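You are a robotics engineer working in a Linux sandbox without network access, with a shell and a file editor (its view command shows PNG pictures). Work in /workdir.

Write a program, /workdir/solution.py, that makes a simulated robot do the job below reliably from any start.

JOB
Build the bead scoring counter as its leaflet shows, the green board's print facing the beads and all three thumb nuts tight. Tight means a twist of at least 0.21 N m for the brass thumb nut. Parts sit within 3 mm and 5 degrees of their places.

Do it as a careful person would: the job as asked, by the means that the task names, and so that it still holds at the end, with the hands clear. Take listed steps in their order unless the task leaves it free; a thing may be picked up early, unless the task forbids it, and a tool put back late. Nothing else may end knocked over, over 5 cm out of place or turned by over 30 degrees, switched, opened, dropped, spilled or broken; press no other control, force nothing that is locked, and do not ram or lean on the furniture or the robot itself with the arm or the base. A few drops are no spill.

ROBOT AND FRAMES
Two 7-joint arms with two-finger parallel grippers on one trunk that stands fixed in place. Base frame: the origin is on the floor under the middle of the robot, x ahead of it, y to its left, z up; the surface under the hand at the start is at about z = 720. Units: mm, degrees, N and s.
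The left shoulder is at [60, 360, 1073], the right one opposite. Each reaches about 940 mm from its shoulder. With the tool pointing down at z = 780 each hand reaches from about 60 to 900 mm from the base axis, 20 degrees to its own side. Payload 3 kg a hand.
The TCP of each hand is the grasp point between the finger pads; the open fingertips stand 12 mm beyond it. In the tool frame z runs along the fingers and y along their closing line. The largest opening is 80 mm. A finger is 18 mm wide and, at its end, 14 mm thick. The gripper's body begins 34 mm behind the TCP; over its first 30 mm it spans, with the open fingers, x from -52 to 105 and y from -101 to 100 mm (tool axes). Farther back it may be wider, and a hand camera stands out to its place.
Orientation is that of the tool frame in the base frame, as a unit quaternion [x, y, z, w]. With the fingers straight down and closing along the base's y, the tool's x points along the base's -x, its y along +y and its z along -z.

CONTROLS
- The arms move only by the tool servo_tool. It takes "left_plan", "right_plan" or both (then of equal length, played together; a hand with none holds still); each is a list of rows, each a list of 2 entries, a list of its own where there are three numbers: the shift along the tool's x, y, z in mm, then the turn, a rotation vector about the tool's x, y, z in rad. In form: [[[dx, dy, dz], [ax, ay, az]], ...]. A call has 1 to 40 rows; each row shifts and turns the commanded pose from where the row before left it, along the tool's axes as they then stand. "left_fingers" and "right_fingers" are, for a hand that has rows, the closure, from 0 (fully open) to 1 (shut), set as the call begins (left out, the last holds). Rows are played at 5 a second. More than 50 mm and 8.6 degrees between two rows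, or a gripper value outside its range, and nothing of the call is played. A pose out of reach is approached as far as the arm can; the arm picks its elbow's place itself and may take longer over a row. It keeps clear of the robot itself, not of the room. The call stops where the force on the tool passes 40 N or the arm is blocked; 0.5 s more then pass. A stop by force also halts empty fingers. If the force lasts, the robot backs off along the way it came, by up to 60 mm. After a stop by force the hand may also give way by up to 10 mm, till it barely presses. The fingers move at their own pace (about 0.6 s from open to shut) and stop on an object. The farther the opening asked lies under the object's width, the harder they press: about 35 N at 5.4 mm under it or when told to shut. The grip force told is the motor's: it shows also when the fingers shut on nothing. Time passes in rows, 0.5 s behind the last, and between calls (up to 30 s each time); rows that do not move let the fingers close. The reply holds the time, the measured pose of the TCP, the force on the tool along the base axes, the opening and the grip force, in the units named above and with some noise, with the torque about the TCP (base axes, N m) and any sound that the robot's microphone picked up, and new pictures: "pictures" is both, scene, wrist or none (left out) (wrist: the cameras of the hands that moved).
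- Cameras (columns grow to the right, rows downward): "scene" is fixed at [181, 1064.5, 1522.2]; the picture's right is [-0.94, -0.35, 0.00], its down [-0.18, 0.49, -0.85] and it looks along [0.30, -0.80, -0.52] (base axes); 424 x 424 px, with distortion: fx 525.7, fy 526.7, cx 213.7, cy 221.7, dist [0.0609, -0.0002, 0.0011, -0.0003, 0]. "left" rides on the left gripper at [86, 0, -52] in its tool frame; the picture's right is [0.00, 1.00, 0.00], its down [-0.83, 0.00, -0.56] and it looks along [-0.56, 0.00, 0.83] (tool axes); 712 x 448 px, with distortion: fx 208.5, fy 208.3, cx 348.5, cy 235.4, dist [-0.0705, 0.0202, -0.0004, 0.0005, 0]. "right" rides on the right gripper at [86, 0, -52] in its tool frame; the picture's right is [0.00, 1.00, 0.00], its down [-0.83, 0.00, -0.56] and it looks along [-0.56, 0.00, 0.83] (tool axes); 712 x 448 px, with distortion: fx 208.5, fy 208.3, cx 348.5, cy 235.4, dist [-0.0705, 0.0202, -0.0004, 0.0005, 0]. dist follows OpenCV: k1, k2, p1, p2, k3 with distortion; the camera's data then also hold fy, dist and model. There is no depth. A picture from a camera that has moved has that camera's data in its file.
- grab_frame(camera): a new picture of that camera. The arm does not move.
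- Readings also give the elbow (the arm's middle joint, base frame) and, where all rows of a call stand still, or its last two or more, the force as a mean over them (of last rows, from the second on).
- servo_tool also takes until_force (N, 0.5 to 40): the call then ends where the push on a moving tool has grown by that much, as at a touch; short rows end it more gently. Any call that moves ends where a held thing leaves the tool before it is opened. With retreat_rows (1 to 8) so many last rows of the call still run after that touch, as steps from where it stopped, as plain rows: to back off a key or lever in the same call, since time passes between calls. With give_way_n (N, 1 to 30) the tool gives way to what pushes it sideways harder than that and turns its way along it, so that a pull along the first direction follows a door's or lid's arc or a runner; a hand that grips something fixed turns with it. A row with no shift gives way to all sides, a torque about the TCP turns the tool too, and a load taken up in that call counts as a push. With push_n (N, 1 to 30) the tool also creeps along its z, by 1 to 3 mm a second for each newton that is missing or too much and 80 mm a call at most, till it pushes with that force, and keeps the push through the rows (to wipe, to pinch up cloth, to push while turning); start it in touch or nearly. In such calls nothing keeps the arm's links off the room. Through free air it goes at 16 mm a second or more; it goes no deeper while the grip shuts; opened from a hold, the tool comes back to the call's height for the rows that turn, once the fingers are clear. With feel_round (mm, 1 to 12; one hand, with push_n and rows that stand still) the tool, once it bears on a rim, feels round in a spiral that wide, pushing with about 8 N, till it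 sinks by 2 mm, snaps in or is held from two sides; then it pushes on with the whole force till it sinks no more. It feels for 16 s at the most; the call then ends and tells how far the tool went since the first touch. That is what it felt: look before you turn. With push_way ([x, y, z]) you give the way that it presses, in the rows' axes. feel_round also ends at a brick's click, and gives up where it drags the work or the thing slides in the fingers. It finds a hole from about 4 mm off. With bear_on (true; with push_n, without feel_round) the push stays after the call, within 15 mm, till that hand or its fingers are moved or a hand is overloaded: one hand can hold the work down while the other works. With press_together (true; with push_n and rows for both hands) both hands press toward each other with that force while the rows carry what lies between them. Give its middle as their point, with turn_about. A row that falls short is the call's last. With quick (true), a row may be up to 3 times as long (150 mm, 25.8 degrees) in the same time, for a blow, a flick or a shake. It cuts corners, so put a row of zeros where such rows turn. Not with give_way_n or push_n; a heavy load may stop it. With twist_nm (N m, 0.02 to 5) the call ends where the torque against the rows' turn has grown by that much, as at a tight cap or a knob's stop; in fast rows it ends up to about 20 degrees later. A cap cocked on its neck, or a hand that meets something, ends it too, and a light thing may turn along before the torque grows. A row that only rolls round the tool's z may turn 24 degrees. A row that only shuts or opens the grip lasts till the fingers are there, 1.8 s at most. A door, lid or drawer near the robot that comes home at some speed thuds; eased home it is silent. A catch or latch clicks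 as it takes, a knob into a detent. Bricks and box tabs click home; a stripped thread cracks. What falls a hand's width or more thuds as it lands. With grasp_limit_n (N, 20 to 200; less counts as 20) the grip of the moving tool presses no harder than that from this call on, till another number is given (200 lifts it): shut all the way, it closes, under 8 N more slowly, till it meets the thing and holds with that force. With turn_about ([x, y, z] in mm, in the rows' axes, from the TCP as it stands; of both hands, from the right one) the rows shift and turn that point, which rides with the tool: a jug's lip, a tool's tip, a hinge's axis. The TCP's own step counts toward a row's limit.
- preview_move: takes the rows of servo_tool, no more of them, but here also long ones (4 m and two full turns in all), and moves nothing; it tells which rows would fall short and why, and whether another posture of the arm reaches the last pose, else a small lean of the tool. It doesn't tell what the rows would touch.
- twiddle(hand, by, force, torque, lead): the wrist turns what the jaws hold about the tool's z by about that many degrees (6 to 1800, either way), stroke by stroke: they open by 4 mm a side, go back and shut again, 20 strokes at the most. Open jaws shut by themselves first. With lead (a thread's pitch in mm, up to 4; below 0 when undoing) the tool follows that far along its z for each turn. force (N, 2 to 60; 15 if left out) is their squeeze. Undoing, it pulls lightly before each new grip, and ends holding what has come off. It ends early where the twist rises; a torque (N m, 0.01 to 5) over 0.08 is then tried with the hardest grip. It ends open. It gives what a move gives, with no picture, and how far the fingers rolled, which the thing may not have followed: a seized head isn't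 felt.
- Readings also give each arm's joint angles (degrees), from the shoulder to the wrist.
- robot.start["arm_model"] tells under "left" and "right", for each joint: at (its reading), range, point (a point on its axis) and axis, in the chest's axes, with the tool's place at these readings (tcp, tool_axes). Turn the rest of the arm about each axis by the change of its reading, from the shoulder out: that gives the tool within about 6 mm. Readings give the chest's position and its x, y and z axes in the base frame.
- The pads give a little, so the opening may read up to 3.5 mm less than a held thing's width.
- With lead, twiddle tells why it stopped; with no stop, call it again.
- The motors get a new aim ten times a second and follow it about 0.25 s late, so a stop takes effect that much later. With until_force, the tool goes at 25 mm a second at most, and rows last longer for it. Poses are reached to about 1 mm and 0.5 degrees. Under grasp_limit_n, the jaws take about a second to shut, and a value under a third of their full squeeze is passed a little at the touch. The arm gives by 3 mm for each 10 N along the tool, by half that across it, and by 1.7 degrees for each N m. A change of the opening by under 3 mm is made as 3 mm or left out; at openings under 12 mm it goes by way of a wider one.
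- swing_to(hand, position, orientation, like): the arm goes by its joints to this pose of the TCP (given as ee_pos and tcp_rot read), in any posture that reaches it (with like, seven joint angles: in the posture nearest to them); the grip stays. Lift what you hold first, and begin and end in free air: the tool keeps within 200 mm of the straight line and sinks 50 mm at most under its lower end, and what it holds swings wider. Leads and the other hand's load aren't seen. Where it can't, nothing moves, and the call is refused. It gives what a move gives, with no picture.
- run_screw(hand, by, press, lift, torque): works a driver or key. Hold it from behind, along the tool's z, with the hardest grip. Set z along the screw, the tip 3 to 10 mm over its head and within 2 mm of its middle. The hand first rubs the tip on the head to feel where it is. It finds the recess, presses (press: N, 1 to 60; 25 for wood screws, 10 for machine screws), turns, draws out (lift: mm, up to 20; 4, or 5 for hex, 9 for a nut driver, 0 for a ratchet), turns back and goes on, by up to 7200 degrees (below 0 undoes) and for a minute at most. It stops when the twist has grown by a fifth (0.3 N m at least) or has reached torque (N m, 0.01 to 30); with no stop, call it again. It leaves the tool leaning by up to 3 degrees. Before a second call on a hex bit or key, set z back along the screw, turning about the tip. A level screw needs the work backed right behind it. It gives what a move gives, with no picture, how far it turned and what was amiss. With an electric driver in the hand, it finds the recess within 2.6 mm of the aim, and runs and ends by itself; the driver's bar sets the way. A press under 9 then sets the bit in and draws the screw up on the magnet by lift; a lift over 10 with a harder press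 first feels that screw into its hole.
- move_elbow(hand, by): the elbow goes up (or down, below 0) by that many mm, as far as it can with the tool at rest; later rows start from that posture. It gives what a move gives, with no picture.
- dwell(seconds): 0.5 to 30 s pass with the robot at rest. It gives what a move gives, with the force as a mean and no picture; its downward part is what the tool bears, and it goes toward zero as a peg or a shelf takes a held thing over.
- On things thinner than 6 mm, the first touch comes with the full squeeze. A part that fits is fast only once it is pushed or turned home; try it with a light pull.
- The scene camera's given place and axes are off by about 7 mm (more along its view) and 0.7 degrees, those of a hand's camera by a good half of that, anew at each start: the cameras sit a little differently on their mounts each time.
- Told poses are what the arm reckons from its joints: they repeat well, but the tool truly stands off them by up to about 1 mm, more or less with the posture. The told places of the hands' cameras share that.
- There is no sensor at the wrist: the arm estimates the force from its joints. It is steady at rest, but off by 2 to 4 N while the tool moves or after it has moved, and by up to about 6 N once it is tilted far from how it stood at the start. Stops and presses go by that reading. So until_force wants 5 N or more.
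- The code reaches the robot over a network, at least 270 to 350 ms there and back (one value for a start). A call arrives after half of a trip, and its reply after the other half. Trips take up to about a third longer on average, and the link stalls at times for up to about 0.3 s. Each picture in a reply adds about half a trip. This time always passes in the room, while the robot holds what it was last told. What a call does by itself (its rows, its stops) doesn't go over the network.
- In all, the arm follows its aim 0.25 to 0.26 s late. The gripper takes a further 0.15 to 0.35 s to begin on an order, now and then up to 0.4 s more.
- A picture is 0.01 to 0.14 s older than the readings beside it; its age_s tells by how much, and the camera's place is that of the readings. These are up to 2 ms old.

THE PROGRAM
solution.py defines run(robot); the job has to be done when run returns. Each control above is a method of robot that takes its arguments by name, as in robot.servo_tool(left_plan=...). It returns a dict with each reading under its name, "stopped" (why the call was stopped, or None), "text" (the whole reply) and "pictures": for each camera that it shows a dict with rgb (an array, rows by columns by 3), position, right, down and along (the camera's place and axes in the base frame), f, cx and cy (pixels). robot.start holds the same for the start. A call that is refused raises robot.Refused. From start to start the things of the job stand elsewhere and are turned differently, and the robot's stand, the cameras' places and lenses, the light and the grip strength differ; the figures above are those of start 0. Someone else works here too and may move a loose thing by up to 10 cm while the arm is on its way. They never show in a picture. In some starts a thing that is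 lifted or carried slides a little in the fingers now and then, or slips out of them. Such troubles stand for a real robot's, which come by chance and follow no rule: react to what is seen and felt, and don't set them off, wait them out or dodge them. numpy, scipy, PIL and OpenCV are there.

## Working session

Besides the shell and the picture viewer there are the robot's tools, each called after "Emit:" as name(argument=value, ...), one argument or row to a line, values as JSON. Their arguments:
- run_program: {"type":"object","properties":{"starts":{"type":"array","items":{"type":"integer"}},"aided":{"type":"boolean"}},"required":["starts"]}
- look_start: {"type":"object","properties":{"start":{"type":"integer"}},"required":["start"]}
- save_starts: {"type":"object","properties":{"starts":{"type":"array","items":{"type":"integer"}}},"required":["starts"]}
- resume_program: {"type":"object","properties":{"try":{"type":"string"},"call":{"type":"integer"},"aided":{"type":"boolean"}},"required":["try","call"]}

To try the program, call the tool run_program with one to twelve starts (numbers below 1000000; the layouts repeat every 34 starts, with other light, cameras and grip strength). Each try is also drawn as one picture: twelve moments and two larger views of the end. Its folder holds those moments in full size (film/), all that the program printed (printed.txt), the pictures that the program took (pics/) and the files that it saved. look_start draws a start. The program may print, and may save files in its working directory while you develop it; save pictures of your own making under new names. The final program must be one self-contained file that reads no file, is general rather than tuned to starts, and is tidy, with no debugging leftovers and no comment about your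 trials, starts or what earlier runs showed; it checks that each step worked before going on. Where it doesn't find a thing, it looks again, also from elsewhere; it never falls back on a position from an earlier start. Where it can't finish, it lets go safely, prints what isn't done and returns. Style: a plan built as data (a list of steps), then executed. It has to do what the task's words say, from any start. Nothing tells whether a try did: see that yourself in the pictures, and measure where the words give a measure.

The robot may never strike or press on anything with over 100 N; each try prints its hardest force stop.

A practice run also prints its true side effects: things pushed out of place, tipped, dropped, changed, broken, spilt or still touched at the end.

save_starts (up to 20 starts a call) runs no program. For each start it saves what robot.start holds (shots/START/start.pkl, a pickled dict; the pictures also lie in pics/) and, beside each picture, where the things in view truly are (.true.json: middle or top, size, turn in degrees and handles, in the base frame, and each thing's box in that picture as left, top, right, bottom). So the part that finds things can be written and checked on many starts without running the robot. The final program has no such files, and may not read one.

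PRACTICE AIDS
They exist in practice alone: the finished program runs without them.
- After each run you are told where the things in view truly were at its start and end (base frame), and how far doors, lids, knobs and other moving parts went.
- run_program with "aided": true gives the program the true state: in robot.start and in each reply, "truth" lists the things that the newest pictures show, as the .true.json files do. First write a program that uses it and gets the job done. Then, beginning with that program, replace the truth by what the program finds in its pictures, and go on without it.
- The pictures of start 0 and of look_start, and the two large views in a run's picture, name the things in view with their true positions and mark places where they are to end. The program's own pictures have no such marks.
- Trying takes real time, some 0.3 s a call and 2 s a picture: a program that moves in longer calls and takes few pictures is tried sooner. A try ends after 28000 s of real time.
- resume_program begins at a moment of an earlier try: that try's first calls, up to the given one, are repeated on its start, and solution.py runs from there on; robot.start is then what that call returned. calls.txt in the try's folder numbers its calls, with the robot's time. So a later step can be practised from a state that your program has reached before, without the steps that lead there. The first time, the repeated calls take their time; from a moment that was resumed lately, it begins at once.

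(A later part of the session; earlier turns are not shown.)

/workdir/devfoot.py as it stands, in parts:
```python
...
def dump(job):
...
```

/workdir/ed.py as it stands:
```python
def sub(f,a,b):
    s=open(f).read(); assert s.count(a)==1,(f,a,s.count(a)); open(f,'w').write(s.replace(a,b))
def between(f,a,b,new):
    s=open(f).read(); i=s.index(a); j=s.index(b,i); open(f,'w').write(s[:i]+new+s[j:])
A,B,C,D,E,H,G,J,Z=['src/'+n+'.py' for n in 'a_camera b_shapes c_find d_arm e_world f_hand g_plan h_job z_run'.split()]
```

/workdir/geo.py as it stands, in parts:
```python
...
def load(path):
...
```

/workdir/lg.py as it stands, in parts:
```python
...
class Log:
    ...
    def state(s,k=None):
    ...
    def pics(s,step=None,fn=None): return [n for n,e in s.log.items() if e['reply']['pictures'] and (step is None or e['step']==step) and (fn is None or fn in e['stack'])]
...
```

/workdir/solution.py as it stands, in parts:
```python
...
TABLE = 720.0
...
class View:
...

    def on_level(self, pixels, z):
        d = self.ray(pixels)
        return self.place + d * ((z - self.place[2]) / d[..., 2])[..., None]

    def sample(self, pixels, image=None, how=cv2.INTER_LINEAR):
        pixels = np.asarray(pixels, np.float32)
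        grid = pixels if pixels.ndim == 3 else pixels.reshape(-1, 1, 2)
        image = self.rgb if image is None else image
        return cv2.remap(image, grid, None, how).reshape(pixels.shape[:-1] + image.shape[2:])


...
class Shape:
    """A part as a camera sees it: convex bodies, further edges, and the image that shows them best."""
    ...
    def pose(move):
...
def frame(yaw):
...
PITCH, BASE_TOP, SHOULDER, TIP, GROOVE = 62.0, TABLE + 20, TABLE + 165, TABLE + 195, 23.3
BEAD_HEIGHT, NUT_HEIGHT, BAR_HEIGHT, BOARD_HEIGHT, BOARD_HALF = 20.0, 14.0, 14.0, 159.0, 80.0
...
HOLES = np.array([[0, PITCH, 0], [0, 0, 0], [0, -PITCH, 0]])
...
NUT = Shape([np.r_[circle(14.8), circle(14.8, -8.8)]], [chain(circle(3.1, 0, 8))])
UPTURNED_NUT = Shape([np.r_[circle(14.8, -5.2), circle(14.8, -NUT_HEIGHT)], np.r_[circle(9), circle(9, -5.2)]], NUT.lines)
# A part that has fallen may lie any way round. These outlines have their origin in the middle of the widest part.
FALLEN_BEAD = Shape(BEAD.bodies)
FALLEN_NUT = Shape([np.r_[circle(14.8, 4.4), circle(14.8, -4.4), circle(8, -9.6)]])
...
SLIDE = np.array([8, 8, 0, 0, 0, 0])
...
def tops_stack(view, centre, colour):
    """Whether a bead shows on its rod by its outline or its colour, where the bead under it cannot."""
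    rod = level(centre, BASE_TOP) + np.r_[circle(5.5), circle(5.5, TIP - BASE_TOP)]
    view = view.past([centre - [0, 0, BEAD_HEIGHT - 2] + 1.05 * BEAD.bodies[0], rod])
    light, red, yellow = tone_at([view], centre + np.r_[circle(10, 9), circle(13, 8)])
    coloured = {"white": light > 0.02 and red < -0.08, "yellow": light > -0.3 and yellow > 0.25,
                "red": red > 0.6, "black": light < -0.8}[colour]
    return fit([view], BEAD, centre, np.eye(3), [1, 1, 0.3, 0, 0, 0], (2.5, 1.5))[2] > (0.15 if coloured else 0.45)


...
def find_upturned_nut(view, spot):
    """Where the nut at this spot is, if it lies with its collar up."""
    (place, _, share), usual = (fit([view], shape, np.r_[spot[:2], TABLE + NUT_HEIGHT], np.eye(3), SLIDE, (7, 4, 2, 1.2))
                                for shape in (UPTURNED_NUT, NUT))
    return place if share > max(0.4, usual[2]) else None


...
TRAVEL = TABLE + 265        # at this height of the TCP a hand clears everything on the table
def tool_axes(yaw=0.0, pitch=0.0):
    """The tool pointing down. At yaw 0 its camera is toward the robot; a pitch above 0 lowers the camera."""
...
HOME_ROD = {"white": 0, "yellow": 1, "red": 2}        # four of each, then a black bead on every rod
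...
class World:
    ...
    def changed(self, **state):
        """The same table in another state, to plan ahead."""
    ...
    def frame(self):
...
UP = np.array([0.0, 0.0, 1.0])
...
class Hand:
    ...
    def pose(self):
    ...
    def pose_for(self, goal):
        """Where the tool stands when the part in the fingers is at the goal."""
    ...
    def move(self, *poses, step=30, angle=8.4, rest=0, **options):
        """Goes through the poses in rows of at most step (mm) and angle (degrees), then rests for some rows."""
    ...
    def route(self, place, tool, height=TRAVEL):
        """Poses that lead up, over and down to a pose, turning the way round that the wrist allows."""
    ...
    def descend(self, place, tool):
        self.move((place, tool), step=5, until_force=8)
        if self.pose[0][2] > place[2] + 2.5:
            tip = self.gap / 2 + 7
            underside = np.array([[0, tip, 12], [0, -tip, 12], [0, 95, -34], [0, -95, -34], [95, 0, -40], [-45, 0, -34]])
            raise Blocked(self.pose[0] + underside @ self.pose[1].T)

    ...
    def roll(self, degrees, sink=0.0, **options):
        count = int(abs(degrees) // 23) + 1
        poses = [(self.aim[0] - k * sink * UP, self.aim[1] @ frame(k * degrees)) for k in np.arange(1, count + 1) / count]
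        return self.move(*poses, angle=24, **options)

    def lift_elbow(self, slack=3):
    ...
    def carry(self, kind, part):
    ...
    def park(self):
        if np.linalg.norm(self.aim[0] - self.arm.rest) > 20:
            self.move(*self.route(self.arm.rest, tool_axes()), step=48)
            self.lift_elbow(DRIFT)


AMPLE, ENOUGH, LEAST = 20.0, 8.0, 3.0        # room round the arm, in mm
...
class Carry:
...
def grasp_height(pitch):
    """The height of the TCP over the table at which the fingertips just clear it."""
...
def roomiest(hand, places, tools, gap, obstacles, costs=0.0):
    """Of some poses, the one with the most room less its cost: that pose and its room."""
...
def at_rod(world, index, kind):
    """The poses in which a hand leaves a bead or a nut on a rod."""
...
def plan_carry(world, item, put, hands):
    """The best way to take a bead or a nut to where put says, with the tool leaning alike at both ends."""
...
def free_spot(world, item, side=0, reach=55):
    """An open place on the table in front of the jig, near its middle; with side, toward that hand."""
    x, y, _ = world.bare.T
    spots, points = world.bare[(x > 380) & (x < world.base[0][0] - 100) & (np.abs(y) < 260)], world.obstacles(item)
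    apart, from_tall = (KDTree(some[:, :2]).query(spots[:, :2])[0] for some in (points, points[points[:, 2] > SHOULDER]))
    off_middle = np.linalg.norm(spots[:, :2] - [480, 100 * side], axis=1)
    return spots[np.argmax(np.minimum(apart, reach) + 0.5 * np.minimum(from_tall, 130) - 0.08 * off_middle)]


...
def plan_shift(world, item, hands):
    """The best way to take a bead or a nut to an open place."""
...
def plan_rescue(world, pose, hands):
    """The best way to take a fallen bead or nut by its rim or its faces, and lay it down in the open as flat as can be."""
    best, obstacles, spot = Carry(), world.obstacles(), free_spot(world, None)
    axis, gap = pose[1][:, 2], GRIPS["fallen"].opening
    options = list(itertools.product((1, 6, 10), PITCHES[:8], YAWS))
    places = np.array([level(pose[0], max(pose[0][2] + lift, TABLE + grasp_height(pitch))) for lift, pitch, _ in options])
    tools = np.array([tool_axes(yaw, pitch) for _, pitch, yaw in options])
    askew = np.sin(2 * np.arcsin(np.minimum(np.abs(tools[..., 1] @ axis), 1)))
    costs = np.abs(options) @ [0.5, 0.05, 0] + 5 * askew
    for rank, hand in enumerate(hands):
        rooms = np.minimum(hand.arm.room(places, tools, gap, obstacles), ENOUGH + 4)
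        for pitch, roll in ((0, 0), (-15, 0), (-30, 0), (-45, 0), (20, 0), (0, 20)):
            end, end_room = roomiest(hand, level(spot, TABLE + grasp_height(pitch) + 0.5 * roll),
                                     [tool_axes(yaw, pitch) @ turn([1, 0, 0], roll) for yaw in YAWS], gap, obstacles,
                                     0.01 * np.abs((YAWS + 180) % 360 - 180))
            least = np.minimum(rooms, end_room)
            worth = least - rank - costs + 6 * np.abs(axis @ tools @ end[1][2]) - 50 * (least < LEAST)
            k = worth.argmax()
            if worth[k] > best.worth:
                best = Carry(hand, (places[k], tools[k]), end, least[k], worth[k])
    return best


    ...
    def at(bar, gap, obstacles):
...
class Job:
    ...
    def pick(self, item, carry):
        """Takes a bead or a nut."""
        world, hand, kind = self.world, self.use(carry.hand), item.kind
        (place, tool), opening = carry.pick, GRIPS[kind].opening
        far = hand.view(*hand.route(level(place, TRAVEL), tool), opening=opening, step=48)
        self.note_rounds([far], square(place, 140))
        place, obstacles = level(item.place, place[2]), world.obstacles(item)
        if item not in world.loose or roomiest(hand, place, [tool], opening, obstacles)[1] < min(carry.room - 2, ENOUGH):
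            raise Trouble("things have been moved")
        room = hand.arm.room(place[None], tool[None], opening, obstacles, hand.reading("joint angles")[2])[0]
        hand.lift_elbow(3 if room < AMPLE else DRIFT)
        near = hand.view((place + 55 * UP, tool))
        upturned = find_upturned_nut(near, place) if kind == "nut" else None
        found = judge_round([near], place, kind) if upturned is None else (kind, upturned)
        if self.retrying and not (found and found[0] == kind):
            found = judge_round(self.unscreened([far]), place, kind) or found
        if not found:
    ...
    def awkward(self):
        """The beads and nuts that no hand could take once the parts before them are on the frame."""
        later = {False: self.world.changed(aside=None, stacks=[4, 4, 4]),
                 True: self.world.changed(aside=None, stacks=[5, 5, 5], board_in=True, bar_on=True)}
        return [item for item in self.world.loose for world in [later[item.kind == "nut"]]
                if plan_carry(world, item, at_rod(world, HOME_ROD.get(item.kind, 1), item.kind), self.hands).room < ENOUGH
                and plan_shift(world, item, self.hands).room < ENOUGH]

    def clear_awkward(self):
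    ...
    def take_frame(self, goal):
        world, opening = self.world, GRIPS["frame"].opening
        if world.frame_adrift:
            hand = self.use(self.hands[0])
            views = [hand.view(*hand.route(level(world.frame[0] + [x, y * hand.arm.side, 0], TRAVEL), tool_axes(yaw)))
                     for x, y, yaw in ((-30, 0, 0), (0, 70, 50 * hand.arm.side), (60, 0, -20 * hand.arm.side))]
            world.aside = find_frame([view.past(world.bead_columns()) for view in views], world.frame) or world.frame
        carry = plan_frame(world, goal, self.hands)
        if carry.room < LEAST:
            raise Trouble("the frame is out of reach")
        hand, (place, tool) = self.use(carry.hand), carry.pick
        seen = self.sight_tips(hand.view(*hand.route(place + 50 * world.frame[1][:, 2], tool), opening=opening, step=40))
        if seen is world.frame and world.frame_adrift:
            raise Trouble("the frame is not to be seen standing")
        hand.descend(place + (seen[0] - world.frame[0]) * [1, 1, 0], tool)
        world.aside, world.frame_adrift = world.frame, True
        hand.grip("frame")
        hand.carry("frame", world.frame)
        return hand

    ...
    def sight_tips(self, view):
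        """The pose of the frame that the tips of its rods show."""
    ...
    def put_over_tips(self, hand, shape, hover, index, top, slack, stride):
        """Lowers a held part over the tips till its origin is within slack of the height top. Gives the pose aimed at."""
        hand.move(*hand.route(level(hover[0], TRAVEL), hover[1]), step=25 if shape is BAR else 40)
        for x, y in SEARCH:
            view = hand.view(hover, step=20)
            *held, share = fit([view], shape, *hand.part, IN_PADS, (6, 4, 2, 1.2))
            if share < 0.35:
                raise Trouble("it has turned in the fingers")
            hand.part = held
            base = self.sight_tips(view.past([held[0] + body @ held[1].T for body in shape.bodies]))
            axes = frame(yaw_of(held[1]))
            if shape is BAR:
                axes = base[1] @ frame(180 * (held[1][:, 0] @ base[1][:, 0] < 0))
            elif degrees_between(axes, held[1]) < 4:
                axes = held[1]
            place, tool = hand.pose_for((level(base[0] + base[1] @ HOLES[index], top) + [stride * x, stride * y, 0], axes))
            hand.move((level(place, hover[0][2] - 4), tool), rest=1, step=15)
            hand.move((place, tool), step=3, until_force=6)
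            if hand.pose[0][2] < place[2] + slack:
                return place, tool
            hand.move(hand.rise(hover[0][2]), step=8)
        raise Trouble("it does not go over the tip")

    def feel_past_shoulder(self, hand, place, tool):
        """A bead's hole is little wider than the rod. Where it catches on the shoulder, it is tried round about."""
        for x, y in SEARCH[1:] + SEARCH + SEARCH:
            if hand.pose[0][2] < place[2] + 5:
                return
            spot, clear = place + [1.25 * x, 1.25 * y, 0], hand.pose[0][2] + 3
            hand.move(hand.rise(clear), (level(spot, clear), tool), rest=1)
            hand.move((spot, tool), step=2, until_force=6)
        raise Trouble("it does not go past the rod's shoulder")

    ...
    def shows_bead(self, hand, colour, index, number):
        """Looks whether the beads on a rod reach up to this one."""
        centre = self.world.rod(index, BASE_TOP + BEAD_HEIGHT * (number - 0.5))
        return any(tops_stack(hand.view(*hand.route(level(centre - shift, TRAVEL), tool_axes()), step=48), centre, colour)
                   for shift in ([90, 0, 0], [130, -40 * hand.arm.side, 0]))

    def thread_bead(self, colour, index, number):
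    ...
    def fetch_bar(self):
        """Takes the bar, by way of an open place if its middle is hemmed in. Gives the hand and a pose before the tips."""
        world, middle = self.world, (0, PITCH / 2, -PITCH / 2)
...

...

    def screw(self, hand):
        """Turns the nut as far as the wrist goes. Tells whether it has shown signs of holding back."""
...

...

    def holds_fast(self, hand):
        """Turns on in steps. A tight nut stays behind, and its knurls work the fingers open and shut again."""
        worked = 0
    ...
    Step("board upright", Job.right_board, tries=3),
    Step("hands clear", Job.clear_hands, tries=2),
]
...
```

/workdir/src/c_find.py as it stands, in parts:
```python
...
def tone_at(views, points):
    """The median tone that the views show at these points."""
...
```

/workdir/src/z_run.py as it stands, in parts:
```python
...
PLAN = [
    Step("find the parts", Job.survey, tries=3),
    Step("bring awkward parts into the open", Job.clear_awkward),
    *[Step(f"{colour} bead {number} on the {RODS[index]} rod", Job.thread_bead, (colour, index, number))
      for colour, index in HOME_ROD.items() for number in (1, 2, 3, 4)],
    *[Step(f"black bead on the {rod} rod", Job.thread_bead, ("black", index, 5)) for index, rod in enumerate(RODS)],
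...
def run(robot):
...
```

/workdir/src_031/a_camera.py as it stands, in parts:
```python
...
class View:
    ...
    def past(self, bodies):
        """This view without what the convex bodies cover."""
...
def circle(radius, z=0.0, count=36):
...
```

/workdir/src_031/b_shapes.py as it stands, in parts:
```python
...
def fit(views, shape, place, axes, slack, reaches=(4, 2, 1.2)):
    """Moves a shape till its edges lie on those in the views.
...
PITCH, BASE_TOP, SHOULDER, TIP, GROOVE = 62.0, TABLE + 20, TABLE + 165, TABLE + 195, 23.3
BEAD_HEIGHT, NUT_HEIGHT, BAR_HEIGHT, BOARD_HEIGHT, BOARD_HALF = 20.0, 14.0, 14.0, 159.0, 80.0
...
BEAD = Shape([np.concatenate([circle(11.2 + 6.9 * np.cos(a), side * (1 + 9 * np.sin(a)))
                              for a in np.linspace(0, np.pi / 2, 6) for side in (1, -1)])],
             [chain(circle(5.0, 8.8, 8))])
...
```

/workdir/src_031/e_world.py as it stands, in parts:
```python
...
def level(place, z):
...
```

View /workdir/runs/032_start100/film.png

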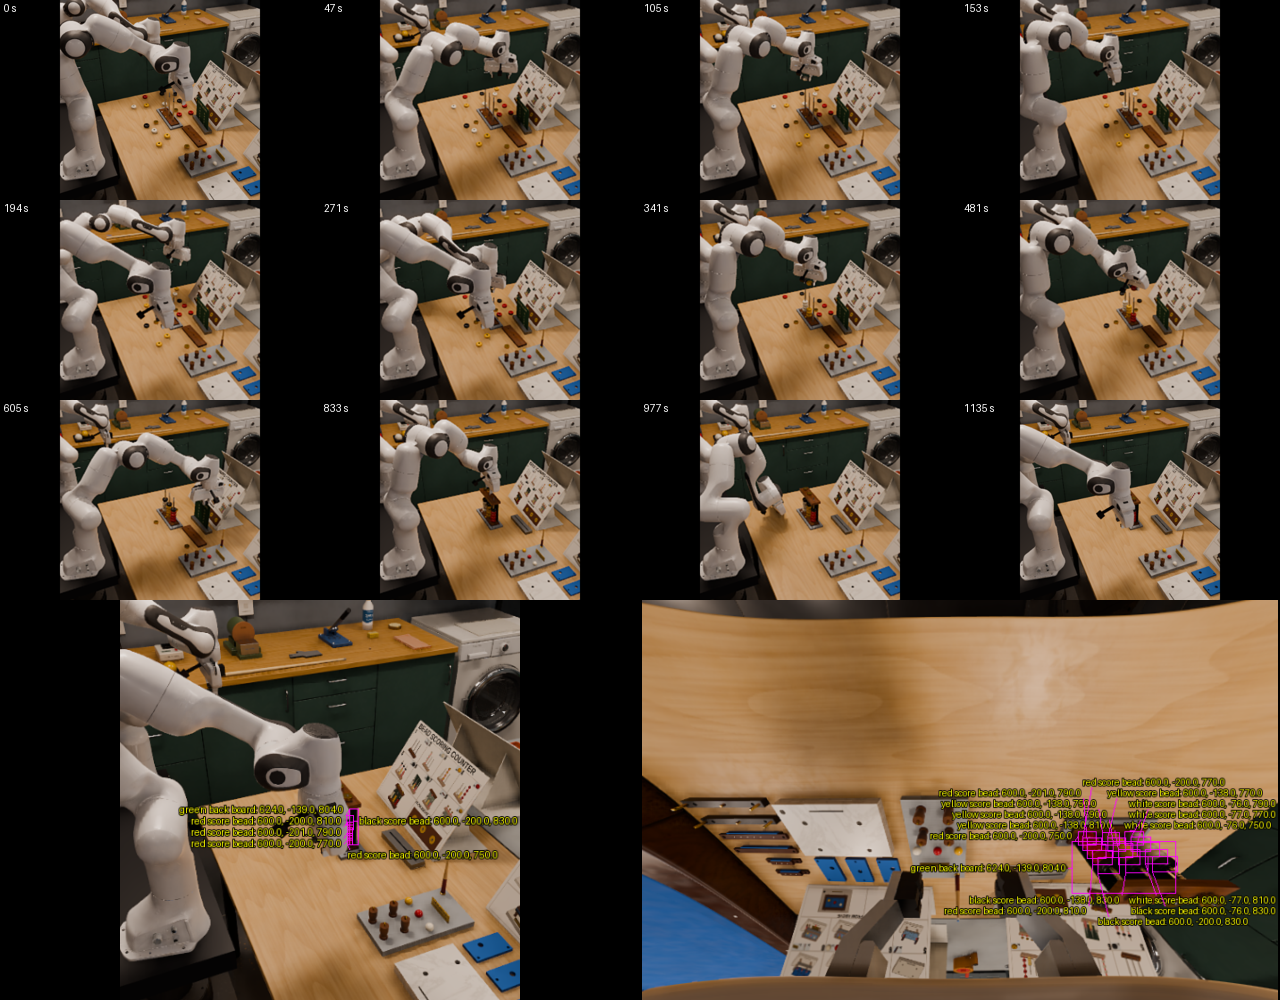

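```bash
cd /workdir && python - <<'EOF'
import pickle,numpy as np
r=pickle.load(open('shares.pkl','rb'))
print([(run[5:],step,n,round(sh,2)) for run,step,n,st,name,sh in r if 'tops_stack' in st and sh<0.6])
print([(run[5:],step,n,round(sh,2)) for run,step,n,st,name,sh in r if st.endswith('put_over_tips') and name=='BEAD' and sh<0.5])
EOF
cat runs/026_start52/printed.txt | head -20; awk 'length>120{print FILENAME": "FNR": "length}' src/*.py
```

```text
[('026_start47', 4, 77, 0.57), ('026_start47', 10, 138, 0.17), ('026_start48', 4, 49, 0.57), ('026_start48', 10, 118, 0.17), ('026_start49', 10, 120, 0.32), ('026_start49', 11, 133, 0.43), ('026_start51', 4, 53, 0.5), ('026_start51', 10, 143, 0.51), ('026_start52', 2, 96, 0.0), ('026_start52', 2, 97, 0.0), ('026_start52', 3, 109, 0.16), ('026_start52', 3, 110, 0.0), ('026_start52', 4, 124, 0.35), ('026_start52', 4, 125, 0.04), ('026_start52', 5, 139, 0.0), ('026_start52', 5, 140, 0.15), ('026_start52', 5, 175, 0.0), ('026_start52', 5, 176, 0.22), ('026_start52', 5, 212, 0.02), ('026_start52', 5, 213, 0.13), ('026_start52', 5, 249, 0.01), ('026_start52', 5, 250, 0.16), ('026_start52', 5, 286, 0.0), ('026_start52', 5, 287, 0.06), ('026_start52', 5, 323, 0.02), ('026_start52', 5, 324, 0.0), ('026_start53', 4, 97, 0.5), ('026_start53', 5, 107, 0.33), ('026_start53', 10, 162, 0.38), ('026_start54', 4, 76, 0.57), ('026_start54', 5, 87, 0.58), ('026_start54', 10, 143, 0.43), ('026_start55', 10, 161, 0.4), ('027_start56', 4, 87, 0.57), ('027_start56', 5, 97, 0.47), ('027_start56', 7, 117, 0.57), ('027_start56', 10, 152, 0.33), ('027_start56', 11, 165, 0.53), ('027_start57', 10, 156, 0.43), ('027_start57', 16, 292, 0.01), ('027_start57', 16, 293, 0.09), ('027_start57', 16, 329, 0.01), ('027_start57', 16, 330, 0.1), ('027_start57',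 16, 366, 0.11), ('027_start57', 16, 367, 0.09), ('027_start57', 16, 403, 0.0), ('027_start57', 16, 404, 0.07), ('027_start59', 4, 78, 0.57), ('027_start60', 4, 102, 0.5), ('027_start60', 11, 175, 0.57), ('027_start61', 4, 95, 0.31), ('027_start61', 5, 195, 0.56), ('027_start61', 10, 267, 0.37), ('027_start62', 2, 71, 0.19), ('027_start62', 2, 72, 0.17), ('027_start62', 2, 107, 0.08), ('027_start62', 2, 108, 0.14), ('027_start62', 2, 143, 0.33), ('027_start62', 2, 144, 0.0), ('027_start62', 2, 155, 0.08), ('027_start62', 2, 156, 0.03), ('027_start62', 2, 191, 0.0), ('027_start62', 2, 192, 0.05), ('027_start62', 2, 230, 0.0), ('027_start62', 2, 231, 0.16), ('027_start62', 2, 269, 0.33), ('027_start62', 2, 270, 0.0), ('027_start63', 10, 124, 0.44), ('027_start64', 5, 60, 0.53), ('027_start64', 10, 115, 0.44), ('030_start65', 6, 105, 0.57), ('030_start65', 7, 115, 0.57), ('030_start65', 10, 152, 0.17), ('030_start66', 10, 176, 0.43), ('030_start67', 10, 177, 0.49), ('030_start68', 4, 109, 0.49), ('030_start68', 10, 177, 0.17), ('030_start75', 4, 124, 0.43), ('030_start75', 6, 144, 0.57), ('030_start75', 10, 191, 0.57), ('030_start75', 14, 262, 0.22), ('030_start75', 14, 263, 0.0), ('030_start75', 15, 274, 0.01), ('030_start75', 15, 275, 0.03), ('030_start75', 16, 287, 0.01), ('030_start75', 16, 288, 0.01), ('030_start75', 16, 323, 0.14), ('030_start75', 16, 324, 0.01), ('030_start75', 16, 360, 0.08), ('030_start75', 16, 361, 0.0), ('030_start75', 16, 397, 0.07), ('030_start75', 16, 398, 0.04), ('030_start75', 16, 434, 0.13), ('030_start75', 16, 435, 0.0), ('030_start75', 16, 471, 0.08), ('030_start75', 16, 472, 0.11), ('030_start75', 16, 508, 0.15), ('030_start75', 16, 509, 0.11), ('030_start75', 16, 545, 0.06), ('030_start75', 16, 546, 0.02), ('030_start77', 4, 111, 0.5),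 ('030_start77', 5, 121, 0.22), ('030_start77', 6, 131, 0.5), ('030_start77', 10, 178, 0.17), ('030_start78', 5, 89, 0.57), ('030_start78', 8, 122, 0.57), ('030_start78', 10, 145, 0.33), ('030_start80', 10, 153, 0.43), ('031_start100', 5, 65, 0.5), ('031_start100', 10, 126, 0.29), ('031_start100', 11, 136, 0.57), ('031_start101', 4, 133, 0.39), ('031_start101', 5, 143, 0.5), ('031_start101', 10, 226, 0.43), ('031_start69', 10, 183, 0.18), ('031_start71', 7, 97, 0.51), ('031_start71', 10, 130, 0.43), ('031_start73', 4, 62, 0.25), ('031_start73', 7, 93, 0.5), ('031_start73', 10, 157, 0.25), ('031_start74', 5, 77, 0.45), ('031_start76', 4, 50, 0.57), ('031_start76', 5, 60, 0.33), ('031_start76', 10, 115, 0.42), ('031_start84', 4, 94, 0.31), ('031_start84', 8, 136, 0.46), ('031_start84', 10, 162, 0.48), ('031_start84', 12, 188, 0.38), ('031_start84', 13, 198, 0.38)]
[('026_start48', 16, 180, 0.49), ('027_start57', 3, 36, 0.38), ('027_start57', 4, 57, 0.48), ('027_start59', 3, 60, 0.45), ('027_start60', 11, 171, 0.5), ('027_start61', 8, 223, 0.18), ('030_start66', 2, 67, 0.23), ('030_start75', 3, 77, 0.5), ('031_start101', 12, 244, 0.15), ('031_start101', 16, 303, 0.46), ('031_start71', 5, 62, 0.42), ('031_start73', 12, 180, 0.44)]
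bring awkward parts into the open: it is not as it seemed
bring awkward parts into the open: it is not as it seemed
bring awkward parts into the open: it is not as it seemed
white bead 4 on the left rod: no white is to be seen
white bead 4 on the left rod: no white is to be seen
white bead 4 on the left rod: no white is to be seen
white bead 4 on the left rod: no white is to be seen
white bead 4 on the left rod: no white is to be seen
white bead 4 on the left rod: no white is to be seen
Not done: white bead 4 on the left rod; yellow bead 1 on the middle rod; yellow bead 2 on the middle rod; yellow bead 3 on the middle rod; yellow bead 4 on the middle rod; red bead 1 on the right rod; red bead 2 on the right rod; red bead 3 on the right rod; red bead 4 on the right rod; black bead on the left rod; black bead on the middle rod; black bead on the right rod; bring awkward nuts into the open; board in the groove; bar on the rods; nut tight on the left rod; nut tight on the middle rod; nut tight on the right rod; board upright; hands clear
calls 335 t 1143.5 heard []
src/b_shapes.py: 88: 122
src/c_find.py: 247: 121
src/f_hand.py: 168: 121
src/f_hand.py: 183: 122
src/g_plan.py: 84: 121
src/g_plan.py: 122: 123
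src/g_plan.py: 126: 122
src/h_job.py: 131: 121
src/h_job.py: 215: 122
src/h_job.py: 249: 121
src/h_job.py: 303: 122
src/h_job.py: 317: 123
src/h_job.py: 353: 122
src/h_job.py: 460: 123
```

```bash
cd /workdir && cat lg.py | head -40; grep -l tops_stack t*.py
```

```text
from dev import *
import types
class Log:
    def __init__(s, pref):
        s.dir=glob.glob(f'runs/{pref}*')[0] if not glob.glob(f'runs/{pref}') else f'runs/{pref}'
        d=pickle.load(open(s.dir+'/log.pkl','rb')); s.log={e['n']:e for e in d['log']}; s.states=d['states']; s.start=d['start']
    def state(s,k=None):
        d=pickle.loads(s.states[max(s.states) if k is None else k][1]); w=World(); vars(w).update(d['world']); w.loose=[Loose(*i) for i in d['world']['loose']]
        return w,d
    def mount(s,h): return s.state()[1]['hands'][h][0]
    def reply(s,n):
        r=dict(s.log[n]['reply']); r['pictures']={h:dict(c,rgb=cv2.imdecode(r['jpg'][h],1)[...,::-1].copy()) for h,c in r['pictures'].items()}; return r
    def view(s,n,h=None):
        r=s.reply(n); h=h or next(iter(r['pictures'])); return View(r,h,s.mount(h))
    def pics(s,step=None,fn=None): return [n for n,e in s.log.items() if e['reply']['pictures'] and (step is None or e['step']==step) and (fn is None or fn in e['stack'])]
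    def show(s,a,b):
        for n in range(a,b+1):
            if n not in s.log: continue
            e=s.log[n];r=e['reply'];h='left' if 'left_plan' in e['args'] or e['args'].get('hand')=='left' else 'right'
            print(n,round(r['time_s']),'/'.join(x for x in e['stack'] if x not in('play','move'))[-44:],h[0],np.round(r[h+'_ee_pos'],1),'gap',r[h+'_finger_gap'],'F',r[h+'_force'],'T',r[h+'_wrist_torque'],'PIC' if r['pictures'] else '',(r['stopped'] or '')[:50])
def bgr(v): return v.rgb.astype(np.uint8)[...,::-1].copy()
def over(v,shape,pose,col=(0,255,0),im=None):
    im=bgr(v) if im is None else im
    for p in v.project(pose[0]+shape.edges(v,*pose).mean(1)@pose[1].T): cv2.circle(im,tuple(np.round(p).astype(int).tolist()),1,col,-1)
    return im
t39.py
```

```bash
cd /workdir && cat > t72.py <<'EOF'
from lg import *
from multiprocessing import Pool
cv2.setNumThreads(1)
def meas(view,centre):
    rod = level(centre, BASE_TOP) + np.r_[circle(5.5), circle(5.5, TIP - BASE_TOP)]
    view = view.past([centre - [0, 0, BEAD_HEIGHT - 2] + 1.05 * BEAD.bodies[0], rod])
    t = tone_at([view], centre + np.r_[circle(10, 9), circle(13, 8)])
    return (*t, fit([view], BEAD, centre, np.eye(3), [1, 1, 0.3, 0, 0, 0], (2.5, 1.5))[2])
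def f(run):
    L=Log(run[5:]);out=[]
    for k in range(2,17):
        if k+1 not in L.states: break
        p=L.pics(k,'shows_bead')
        if not p: continue
        col,idx,num=PLAN[k].arguments; w,_=L.state(k+1); v=L.view(p[-1])
        c=w.rod(idx,BASE_TOP+20*(num-.5))
        out.append((run,k,p[-1],len(p),col,num,1,*meas(v,c)))
        if k<16:
            col2,idx2,num2=PLAN[k+1].arguments
            out.append((run,k,p[-1],len(p),col2,num2,0,*meas(v,w.rod(idx2,BASE_TOP+20*(num2-.5)))))
    return out
runs=[r for p in ('026','027','030','031') for r in sorted(glob.glob(f'runs/{p}*')) if r[5:] not in('026_start52','027_start62','027_start57','030_start75')]
with Pool(2) as P: res=sum(P.map(f,runs),[])
pickle.dump(res,open('stack.pkl','wb'))
for col in ('white','yellow','red','black'):
  for first in (1,0):
    for pos in (1,0):
        a=np.array([r[7:] for r in res if r[4]==col and (r[5]==1)==first and r[6]==pos])
        if len(a): print(col,'first' if first else 'later','POS' if pos else 'neg',len(a),' | '.join(str(np.round(np.percentile(a[:,j],[0,10,90,100]),2)) for j in range(4)))
EOF
python t72.py
```

```text
white first POS 28 [0.03 0.08 0.16 0.19] | [-0.17 -0.16 -0.13 -0.12] | [-0.25 -0.24 -0.15 -0.13] | [0.62 0.8  1.   1.  ]
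white later POS 84 [0.06 0.08 0.17 0.21] | [-0.17 -0.16 -0.12 -0.1 ] | [-0.25 -0.24 -0.15 -0.11] | [0.22 0.47 1.   1.  ]
white later neg 84 [-0.18 -0.15  0.09  0.12] | [-0.12 -0.1   0.01  0.05] | [-0.24 -0.19  0.02  0.14] | [0.   0.   0.17 0.33]
yellow first POS 28 [-0.09 -0.07  0.03  0.06] | [0.07 0.08 0.11 0.12] | [0.64 0.81 1.28 1.35] | [0.5 0.7 1.  1. ]
yellow first neg 28 [-1.06 -1.02 -0.82 -0.75] | [0.28 0.3  0.35 0.41] | [0.14 0.23 0.4  0.43] | [0.14 0.14 0.18 0.25]
yellow later POS 84 [-0.09 -0.06  0.04  0.08] | [0.04 0.06 0.1  0.11] | [0.29 0.51 1.15 1.39] | [0.46 0.64 1.   1.  ]
yellow later neg 84 [-0.54 -0.18  0.07  0.09] | [-0.11 -0.1   0.01  0.87] | [-0.23 -0.19  0.    0.28] | [0.   0.   0.12 0.38]
red first POS 28 [-1.28 -1.03 -0.66 -0.47] | [0.88 1.   1.55 1.65] | [-0.19 -0.18  0.03  0.13] | [0.17 0.17 0.55 0.72]
red first neg 28 [-1.06 -0.99 -0.78 -0.71] | [0.28 0.28 0.33 0.36] | [0.2  0.23 0.34 0.37] | [0.02 0.14 0.17 0.27]
red later POS 84 [-1.11 -1.01 -0.54 -0.42] | [0.65 0.82 1.34 1.59] | [-0.23 -0.12  0.02  0.16] | [0.38 0.71 1.   1.  ]
red later neg 84 [-0.24 -0.15  0.06  0.09] | [-0.14 -0.1  -0.    0.02] | [-0.28 -0.21 -0.02  0.05] | [0.   0.   0.11 0.34]
black later POS 84 [-1.99 -1.61 -1.1  -0.76] | [-0.12 -0.08  0.04  0.15] | [-0.22 -0.19 -0.06  0.03] | [0.6  0.89 1.   1.  ]
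black later neg 84 [-0.48 -0.02  0.05  0.07] | [-0.02 -0.01  0.03  0.18] | [-0.04 -0.02  0.09  0.45] | [0.   0.   0.17 0.34]
```

```bash
cd /workdir && cat > e16.py <<'EOF'
from ed import *
sub(C,"""    return fit([view], BEAD, centre, np.eye(3), [1, 1, 0.3, 0, 0, 0], (2.5, 1.5))[2] > (0.15 if coloured else 0.45)
""","""    share = fit([view], BEAD, centre, np.eye(3), [1, 1, 0.3, 0, 0, 0], (2.5, 1.5))[2]
    return share > 0.45 or coloured and (share > 0.12 or centre[2] < BASE_TOP + BEAD_HEIGHT)
""")
sub(B,"""UPTURNED_NUT = Shape([np.r_[circle(14.8, -5.2), circle(14.8, -NUT_HEIGHT)], np.r_[circle(9), circle(9, -5.2)]], NUT.lines)
""","""UPTURNED_NUT = Shape([np.r_[circle(14.8, -5.2), circle(14.8, -NUT_HEIGHT)], np.r_[circle(9), circle(9, -5.2)]],
                     NUT.lines)
""")
sub(C,"""    (place, _, share), usual = (fit([view], shape, np.r_[spot[:2], TABLE + NUT_HEIGHT], np.eye(3), SLIDE, (7, 4, 2, 1.2))
""","""    (place, _, share), usual = (fit([view], shape, level(spot, TABLE + NUT_HEIGHT), np.eye(3), SLIDE, (7, 4, 2, 1.2))
""")
sub(H,"""            underside = np.array([[0, tip, 12], [0, -tip, 12], [0, 95, -34], [0, -95, -34], [95, 0, -40], [-45, 0, -34]])
""","""            underside = [[0, tip, 12], [0, -tip, 12], [0, 95, -34], [0, -95, -34], [95, 0, -40], [-45, 0, -34]]
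""")
sub(H,"""        poses = [(self.aim[0] - k * sink * UP, self.aim[1] @ frame(k * degrees)) for k in np.arange(1, count + 1) / count]
""","""        poses = [(self.aim[0] - k * sink * UP, self.aim[1] @ frame(k * degrees))
                 for k in np.arange(1, count + 1) / count]
""")
sub(H,"self.move(*self.route(self.arm.rest, tool_axes()), step=48)","self.move(*self.route(self.arm.rest, tool_axes()), step=48, rest=1)")
sub(G,"""    apart, from_tall = (KDTree(some[:, :2]).query(spots[:, :2])[0] for some in (points, points[points[:, 2] > SHOULDER]))
""","""    tall = points[points[:, 2] > SHOULDER]
    apart, from_tall = (KDTree(some[:, :2]).query(spots[:, :2])[0] for some in (points, tall))
""")
sub(G,'''    """The best way to take a fallen bead or nut by its rim or its faces, and lay it down in the open as flat as can be."""''',
'''    """The best way to take a fallen bead or nut by its rim or its faces, and lay it flat in the open."""''')
sub(G,"""    places = np.array([level(pose[0], max(pose[0][2] + lift, TABLE + grasp_height(pitch))) for lift, pitch, _ in options])
""","""    places = np.array([level(pose[0], max(pose[0][2] + lift, TABLE + grasp_height(pitch)))
                       for lift, pitch, _ in options])
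""")
sub(J,"""        if item not in world.loose or roomiest(hand, place, [tool], opening, obstacles)[1] < min(carry.room - 2, ENOUGH):
""","""        room = roomiest(hand, place, [tool], opening, obstacles)[1]
        if item not in world.loose or room < min(carry.room - 2, ENOUGH):
""")
sub(J,"""        later = {False: self.world.changed(aside=None, stacks=[4, 4, 4]),
                 True: self.world.changed(aside=None, stacks=[5, 5, 5], board_in=True, bar_on=True)}
        return [item for item in self.world.loose for world in [later[item.kind == "nut"]]
                if plan_carry(world, item, at_rod(world, HOME_ROD.get(item.kind, 1), item.kind), self.hands).room < ENOUGH
                and plan_shift(world, item, self.hands).room < ENOUGH]
""","""        def hemmed_in(item):
            world = self.world.changed(aside=None, stacks=[4, 4, 4])
            if item.kind == "nut":
                world = world.changed(stacks=[5, 5, 5], board_in=True, bar_on=True)
            put = at_rod(world, HOME_ROD.get(item.kind, 1), item.kind)
            return (plan_carry(world, item, put, self.hands).room < ENOUGH
                    and plan_shift(world, item, self.hands).room < ENOUGH)
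        return list(filter(hemmed_in, self.world.loose))
""")
sub(J,"""        seen = self.sight_tips(hand.view(*hand.route(place + 50 * world.frame[1][:, 2], tool), opening=opening, step=40))
""","""        above = place + 50 * world.frame[1][:, 2]
        seen = self.sight_tips(hand.view(*hand.route(above, tool), opening=opening, step=40))
""")
sub(J,'''"""Lowers a held part over the tips till its origin is within slack of the height top. Gives the pose aimed at."""''',
'''"""Lowers a held part over the tips to within slack of the height top. Gives the tool pose aimed at."""''')
sub(J,"""            place, tool = hand.pose_for((level(base[0] + base[1] @ HOLES[index], top) + [stride * x, stride * y, 0], axes))
""","""            spot = base[0] + base[1] @ HOLES[index] + [stride * x, stride * y, 0]
            place, tool = hand.pose_for((level(spot, top), axes))
""")
sub(J,"""        return any(tops_stack(hand.view(*hand.route(level(centre - shift, TRAVEL), tool_axes()), step=48), centre, colour)
                   for shift in ([90, 0, 0], [130, -40 * hand.arm.side, 0]))
""","""        views = (hand.view(*hand.route(level(centre - shift, TRAVEL), tool_axes()), step=48)
                 for shift in ([90, 0, 0], [130, -40 * hand.arm.side, 0]))
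        return any(tops_stack(view, centre, colour) for view in views)
""")
sub(J,'''"""Takes the bar, by way of an open place if its middle is hemmed in. Gives the hand and a pose before the tips."""''',
'''"""Takes the bar, by way of an open place if it is hemmed in. Gives the hand and a pose before the tips."""''')
sub(Z,"Job.clear_hands, tries=2","Job.clear_hands, tries=3")
EOF
python e16.py && cat src/*.py > solution.py && awk 'length>120{print FILENAME": "FNR": "length}' solution.py; python -m pyflakes solution.py 2>&1 | head; python - <<'EOF'
import ast,re,collections
s=open('solution.py').read(); t=ast.parse(s)
names=collections.Counter(re.findall(r'[A-Za-z_]\w*',s))
defs=[n.name for n in ast.walk(t) if isinstance(n,(ast.FunctionDef,ast.ClassDef))]
defs+=[x.id for n in t.body if isinstance(n,ast.Assign) for tg in n.targets for x in ast.walk(tg) if isinstance(x,ast.Name)]
print([d for d in defs if names[d]<2])
for f in ast.walk(t):
    if isinstance(f,ast.FunctionDef):
        st={x.id for x in ast.walk(f) if isinstance(x,ast.Name) and isinstance(x.ctx,ast.Store)}|{a.arg for a in f.args.args}
        ld={x.id for x in ast.walk(f) if isinstance(x,ast.Name) and isinstance(x.ctx,ast.Load)}
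        if st-ld-{'_'}: print(f.name,st-ld-{'_'})
import numpy as np
print(np.ones(3)+[[1,2,3]]@np.eye(3))
EOF
cat t67.py
```

```text
python3.13: No module named pyflakes
['on_level']
feel_past_shoulder {'self'}
screw {'self'}
holds_fast {'self'}
[[2. 3. 4.]]
from lg import *
from multiprocessing import Pool
import types,time
W=pickle.load(open('worlds.pkl','rb'))
def f(k):
    run,w0,start=W[k];job=Job(types.SimpleNamespace(start=start));w=job.world;vars(w).update(vars(w0));t=time.process_time()
    items=job.awkward();out=[f'clutter {len(w.clutter)}']
    while items:
        c,it=best_shift(w,items,job.hands)
        if c.room<ENOUGH and not w.aside:
            pose,room=plan_aside(w,items,job.hands)
            out.append(f'ASIDE {room:.1f} vs {c.room:.1f}')
            if room>max(LEAST,c.room+2): w.aside=pose;continue
        if c.room<LEAST: out.append('STUCK');break
        out.append(f'{it.kind}{it.place[:2].round()} r{c.room:.1f}');it.place=level(c.put[0],it.place[2]);items=[i for i in items if i is not it]
    w.aside=None;w.loose=w.of_kind('nut');w.stacks=[5,5,5]
    h=min(job.hands,key=lambda hand: np.linalg.norm(hand.arm.points[0]-w.board[0]));out.append(f'| board {plan_board(w,h,False)[1]:.1f}');w.board_in=True
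    c=plan_bar(w,w.seated_bar(),(0,31,-31),job.hands);out.append(f'| bar {c.room:.1f} off {(c.pick[0]-w.bar[0])@w.bar[1][:,1]:.0f}')
    if c.room<ENOUGH:
        spot=level(free_spot(w,"bar",reach=130),TABLE+BAR_HEIGHT),w.base[1];c=plan_bar(w,spot,np.arange(-80,81,16),job.hands)
        out.append(f'SHIFT {c.room:.1f} off {(c.pick[0]-w.bar[0])@w.bar[1][:,1]:.0f} to {spot[0]} nuts {[round(np.linalg.norm(i.place-spot[0])) for i in w.loose]}')
    return k,round(time.process_time()-t),*out
with Pool(2) as P:
    for r in P.imap(f,sorted(W)): print(*r,flush=True)
```

```bash
cd /workdir && cat > e17.py <<'EOF'
from ed import *
between(A,"    def on_level(","    def sample(","")
sub(J,"    def feel_past_shoulder(self, hand, place, tool):","    @staticmethod\n    def feel_past_shoulder(hand, place, tool):")
sub(J,"    def screw(self, hand):","    @staticmethod\n    def screw(hand):")
sub(J,"    def holds_fast(self, hand):","    @staticmethod\n    def holds_fast(hand):")
EOF
python e17.py && cat src/*.py > solution.py && python -c "import solution; print(len(solution.PLAN))" && cp -r src src_033
```

```text
26
```

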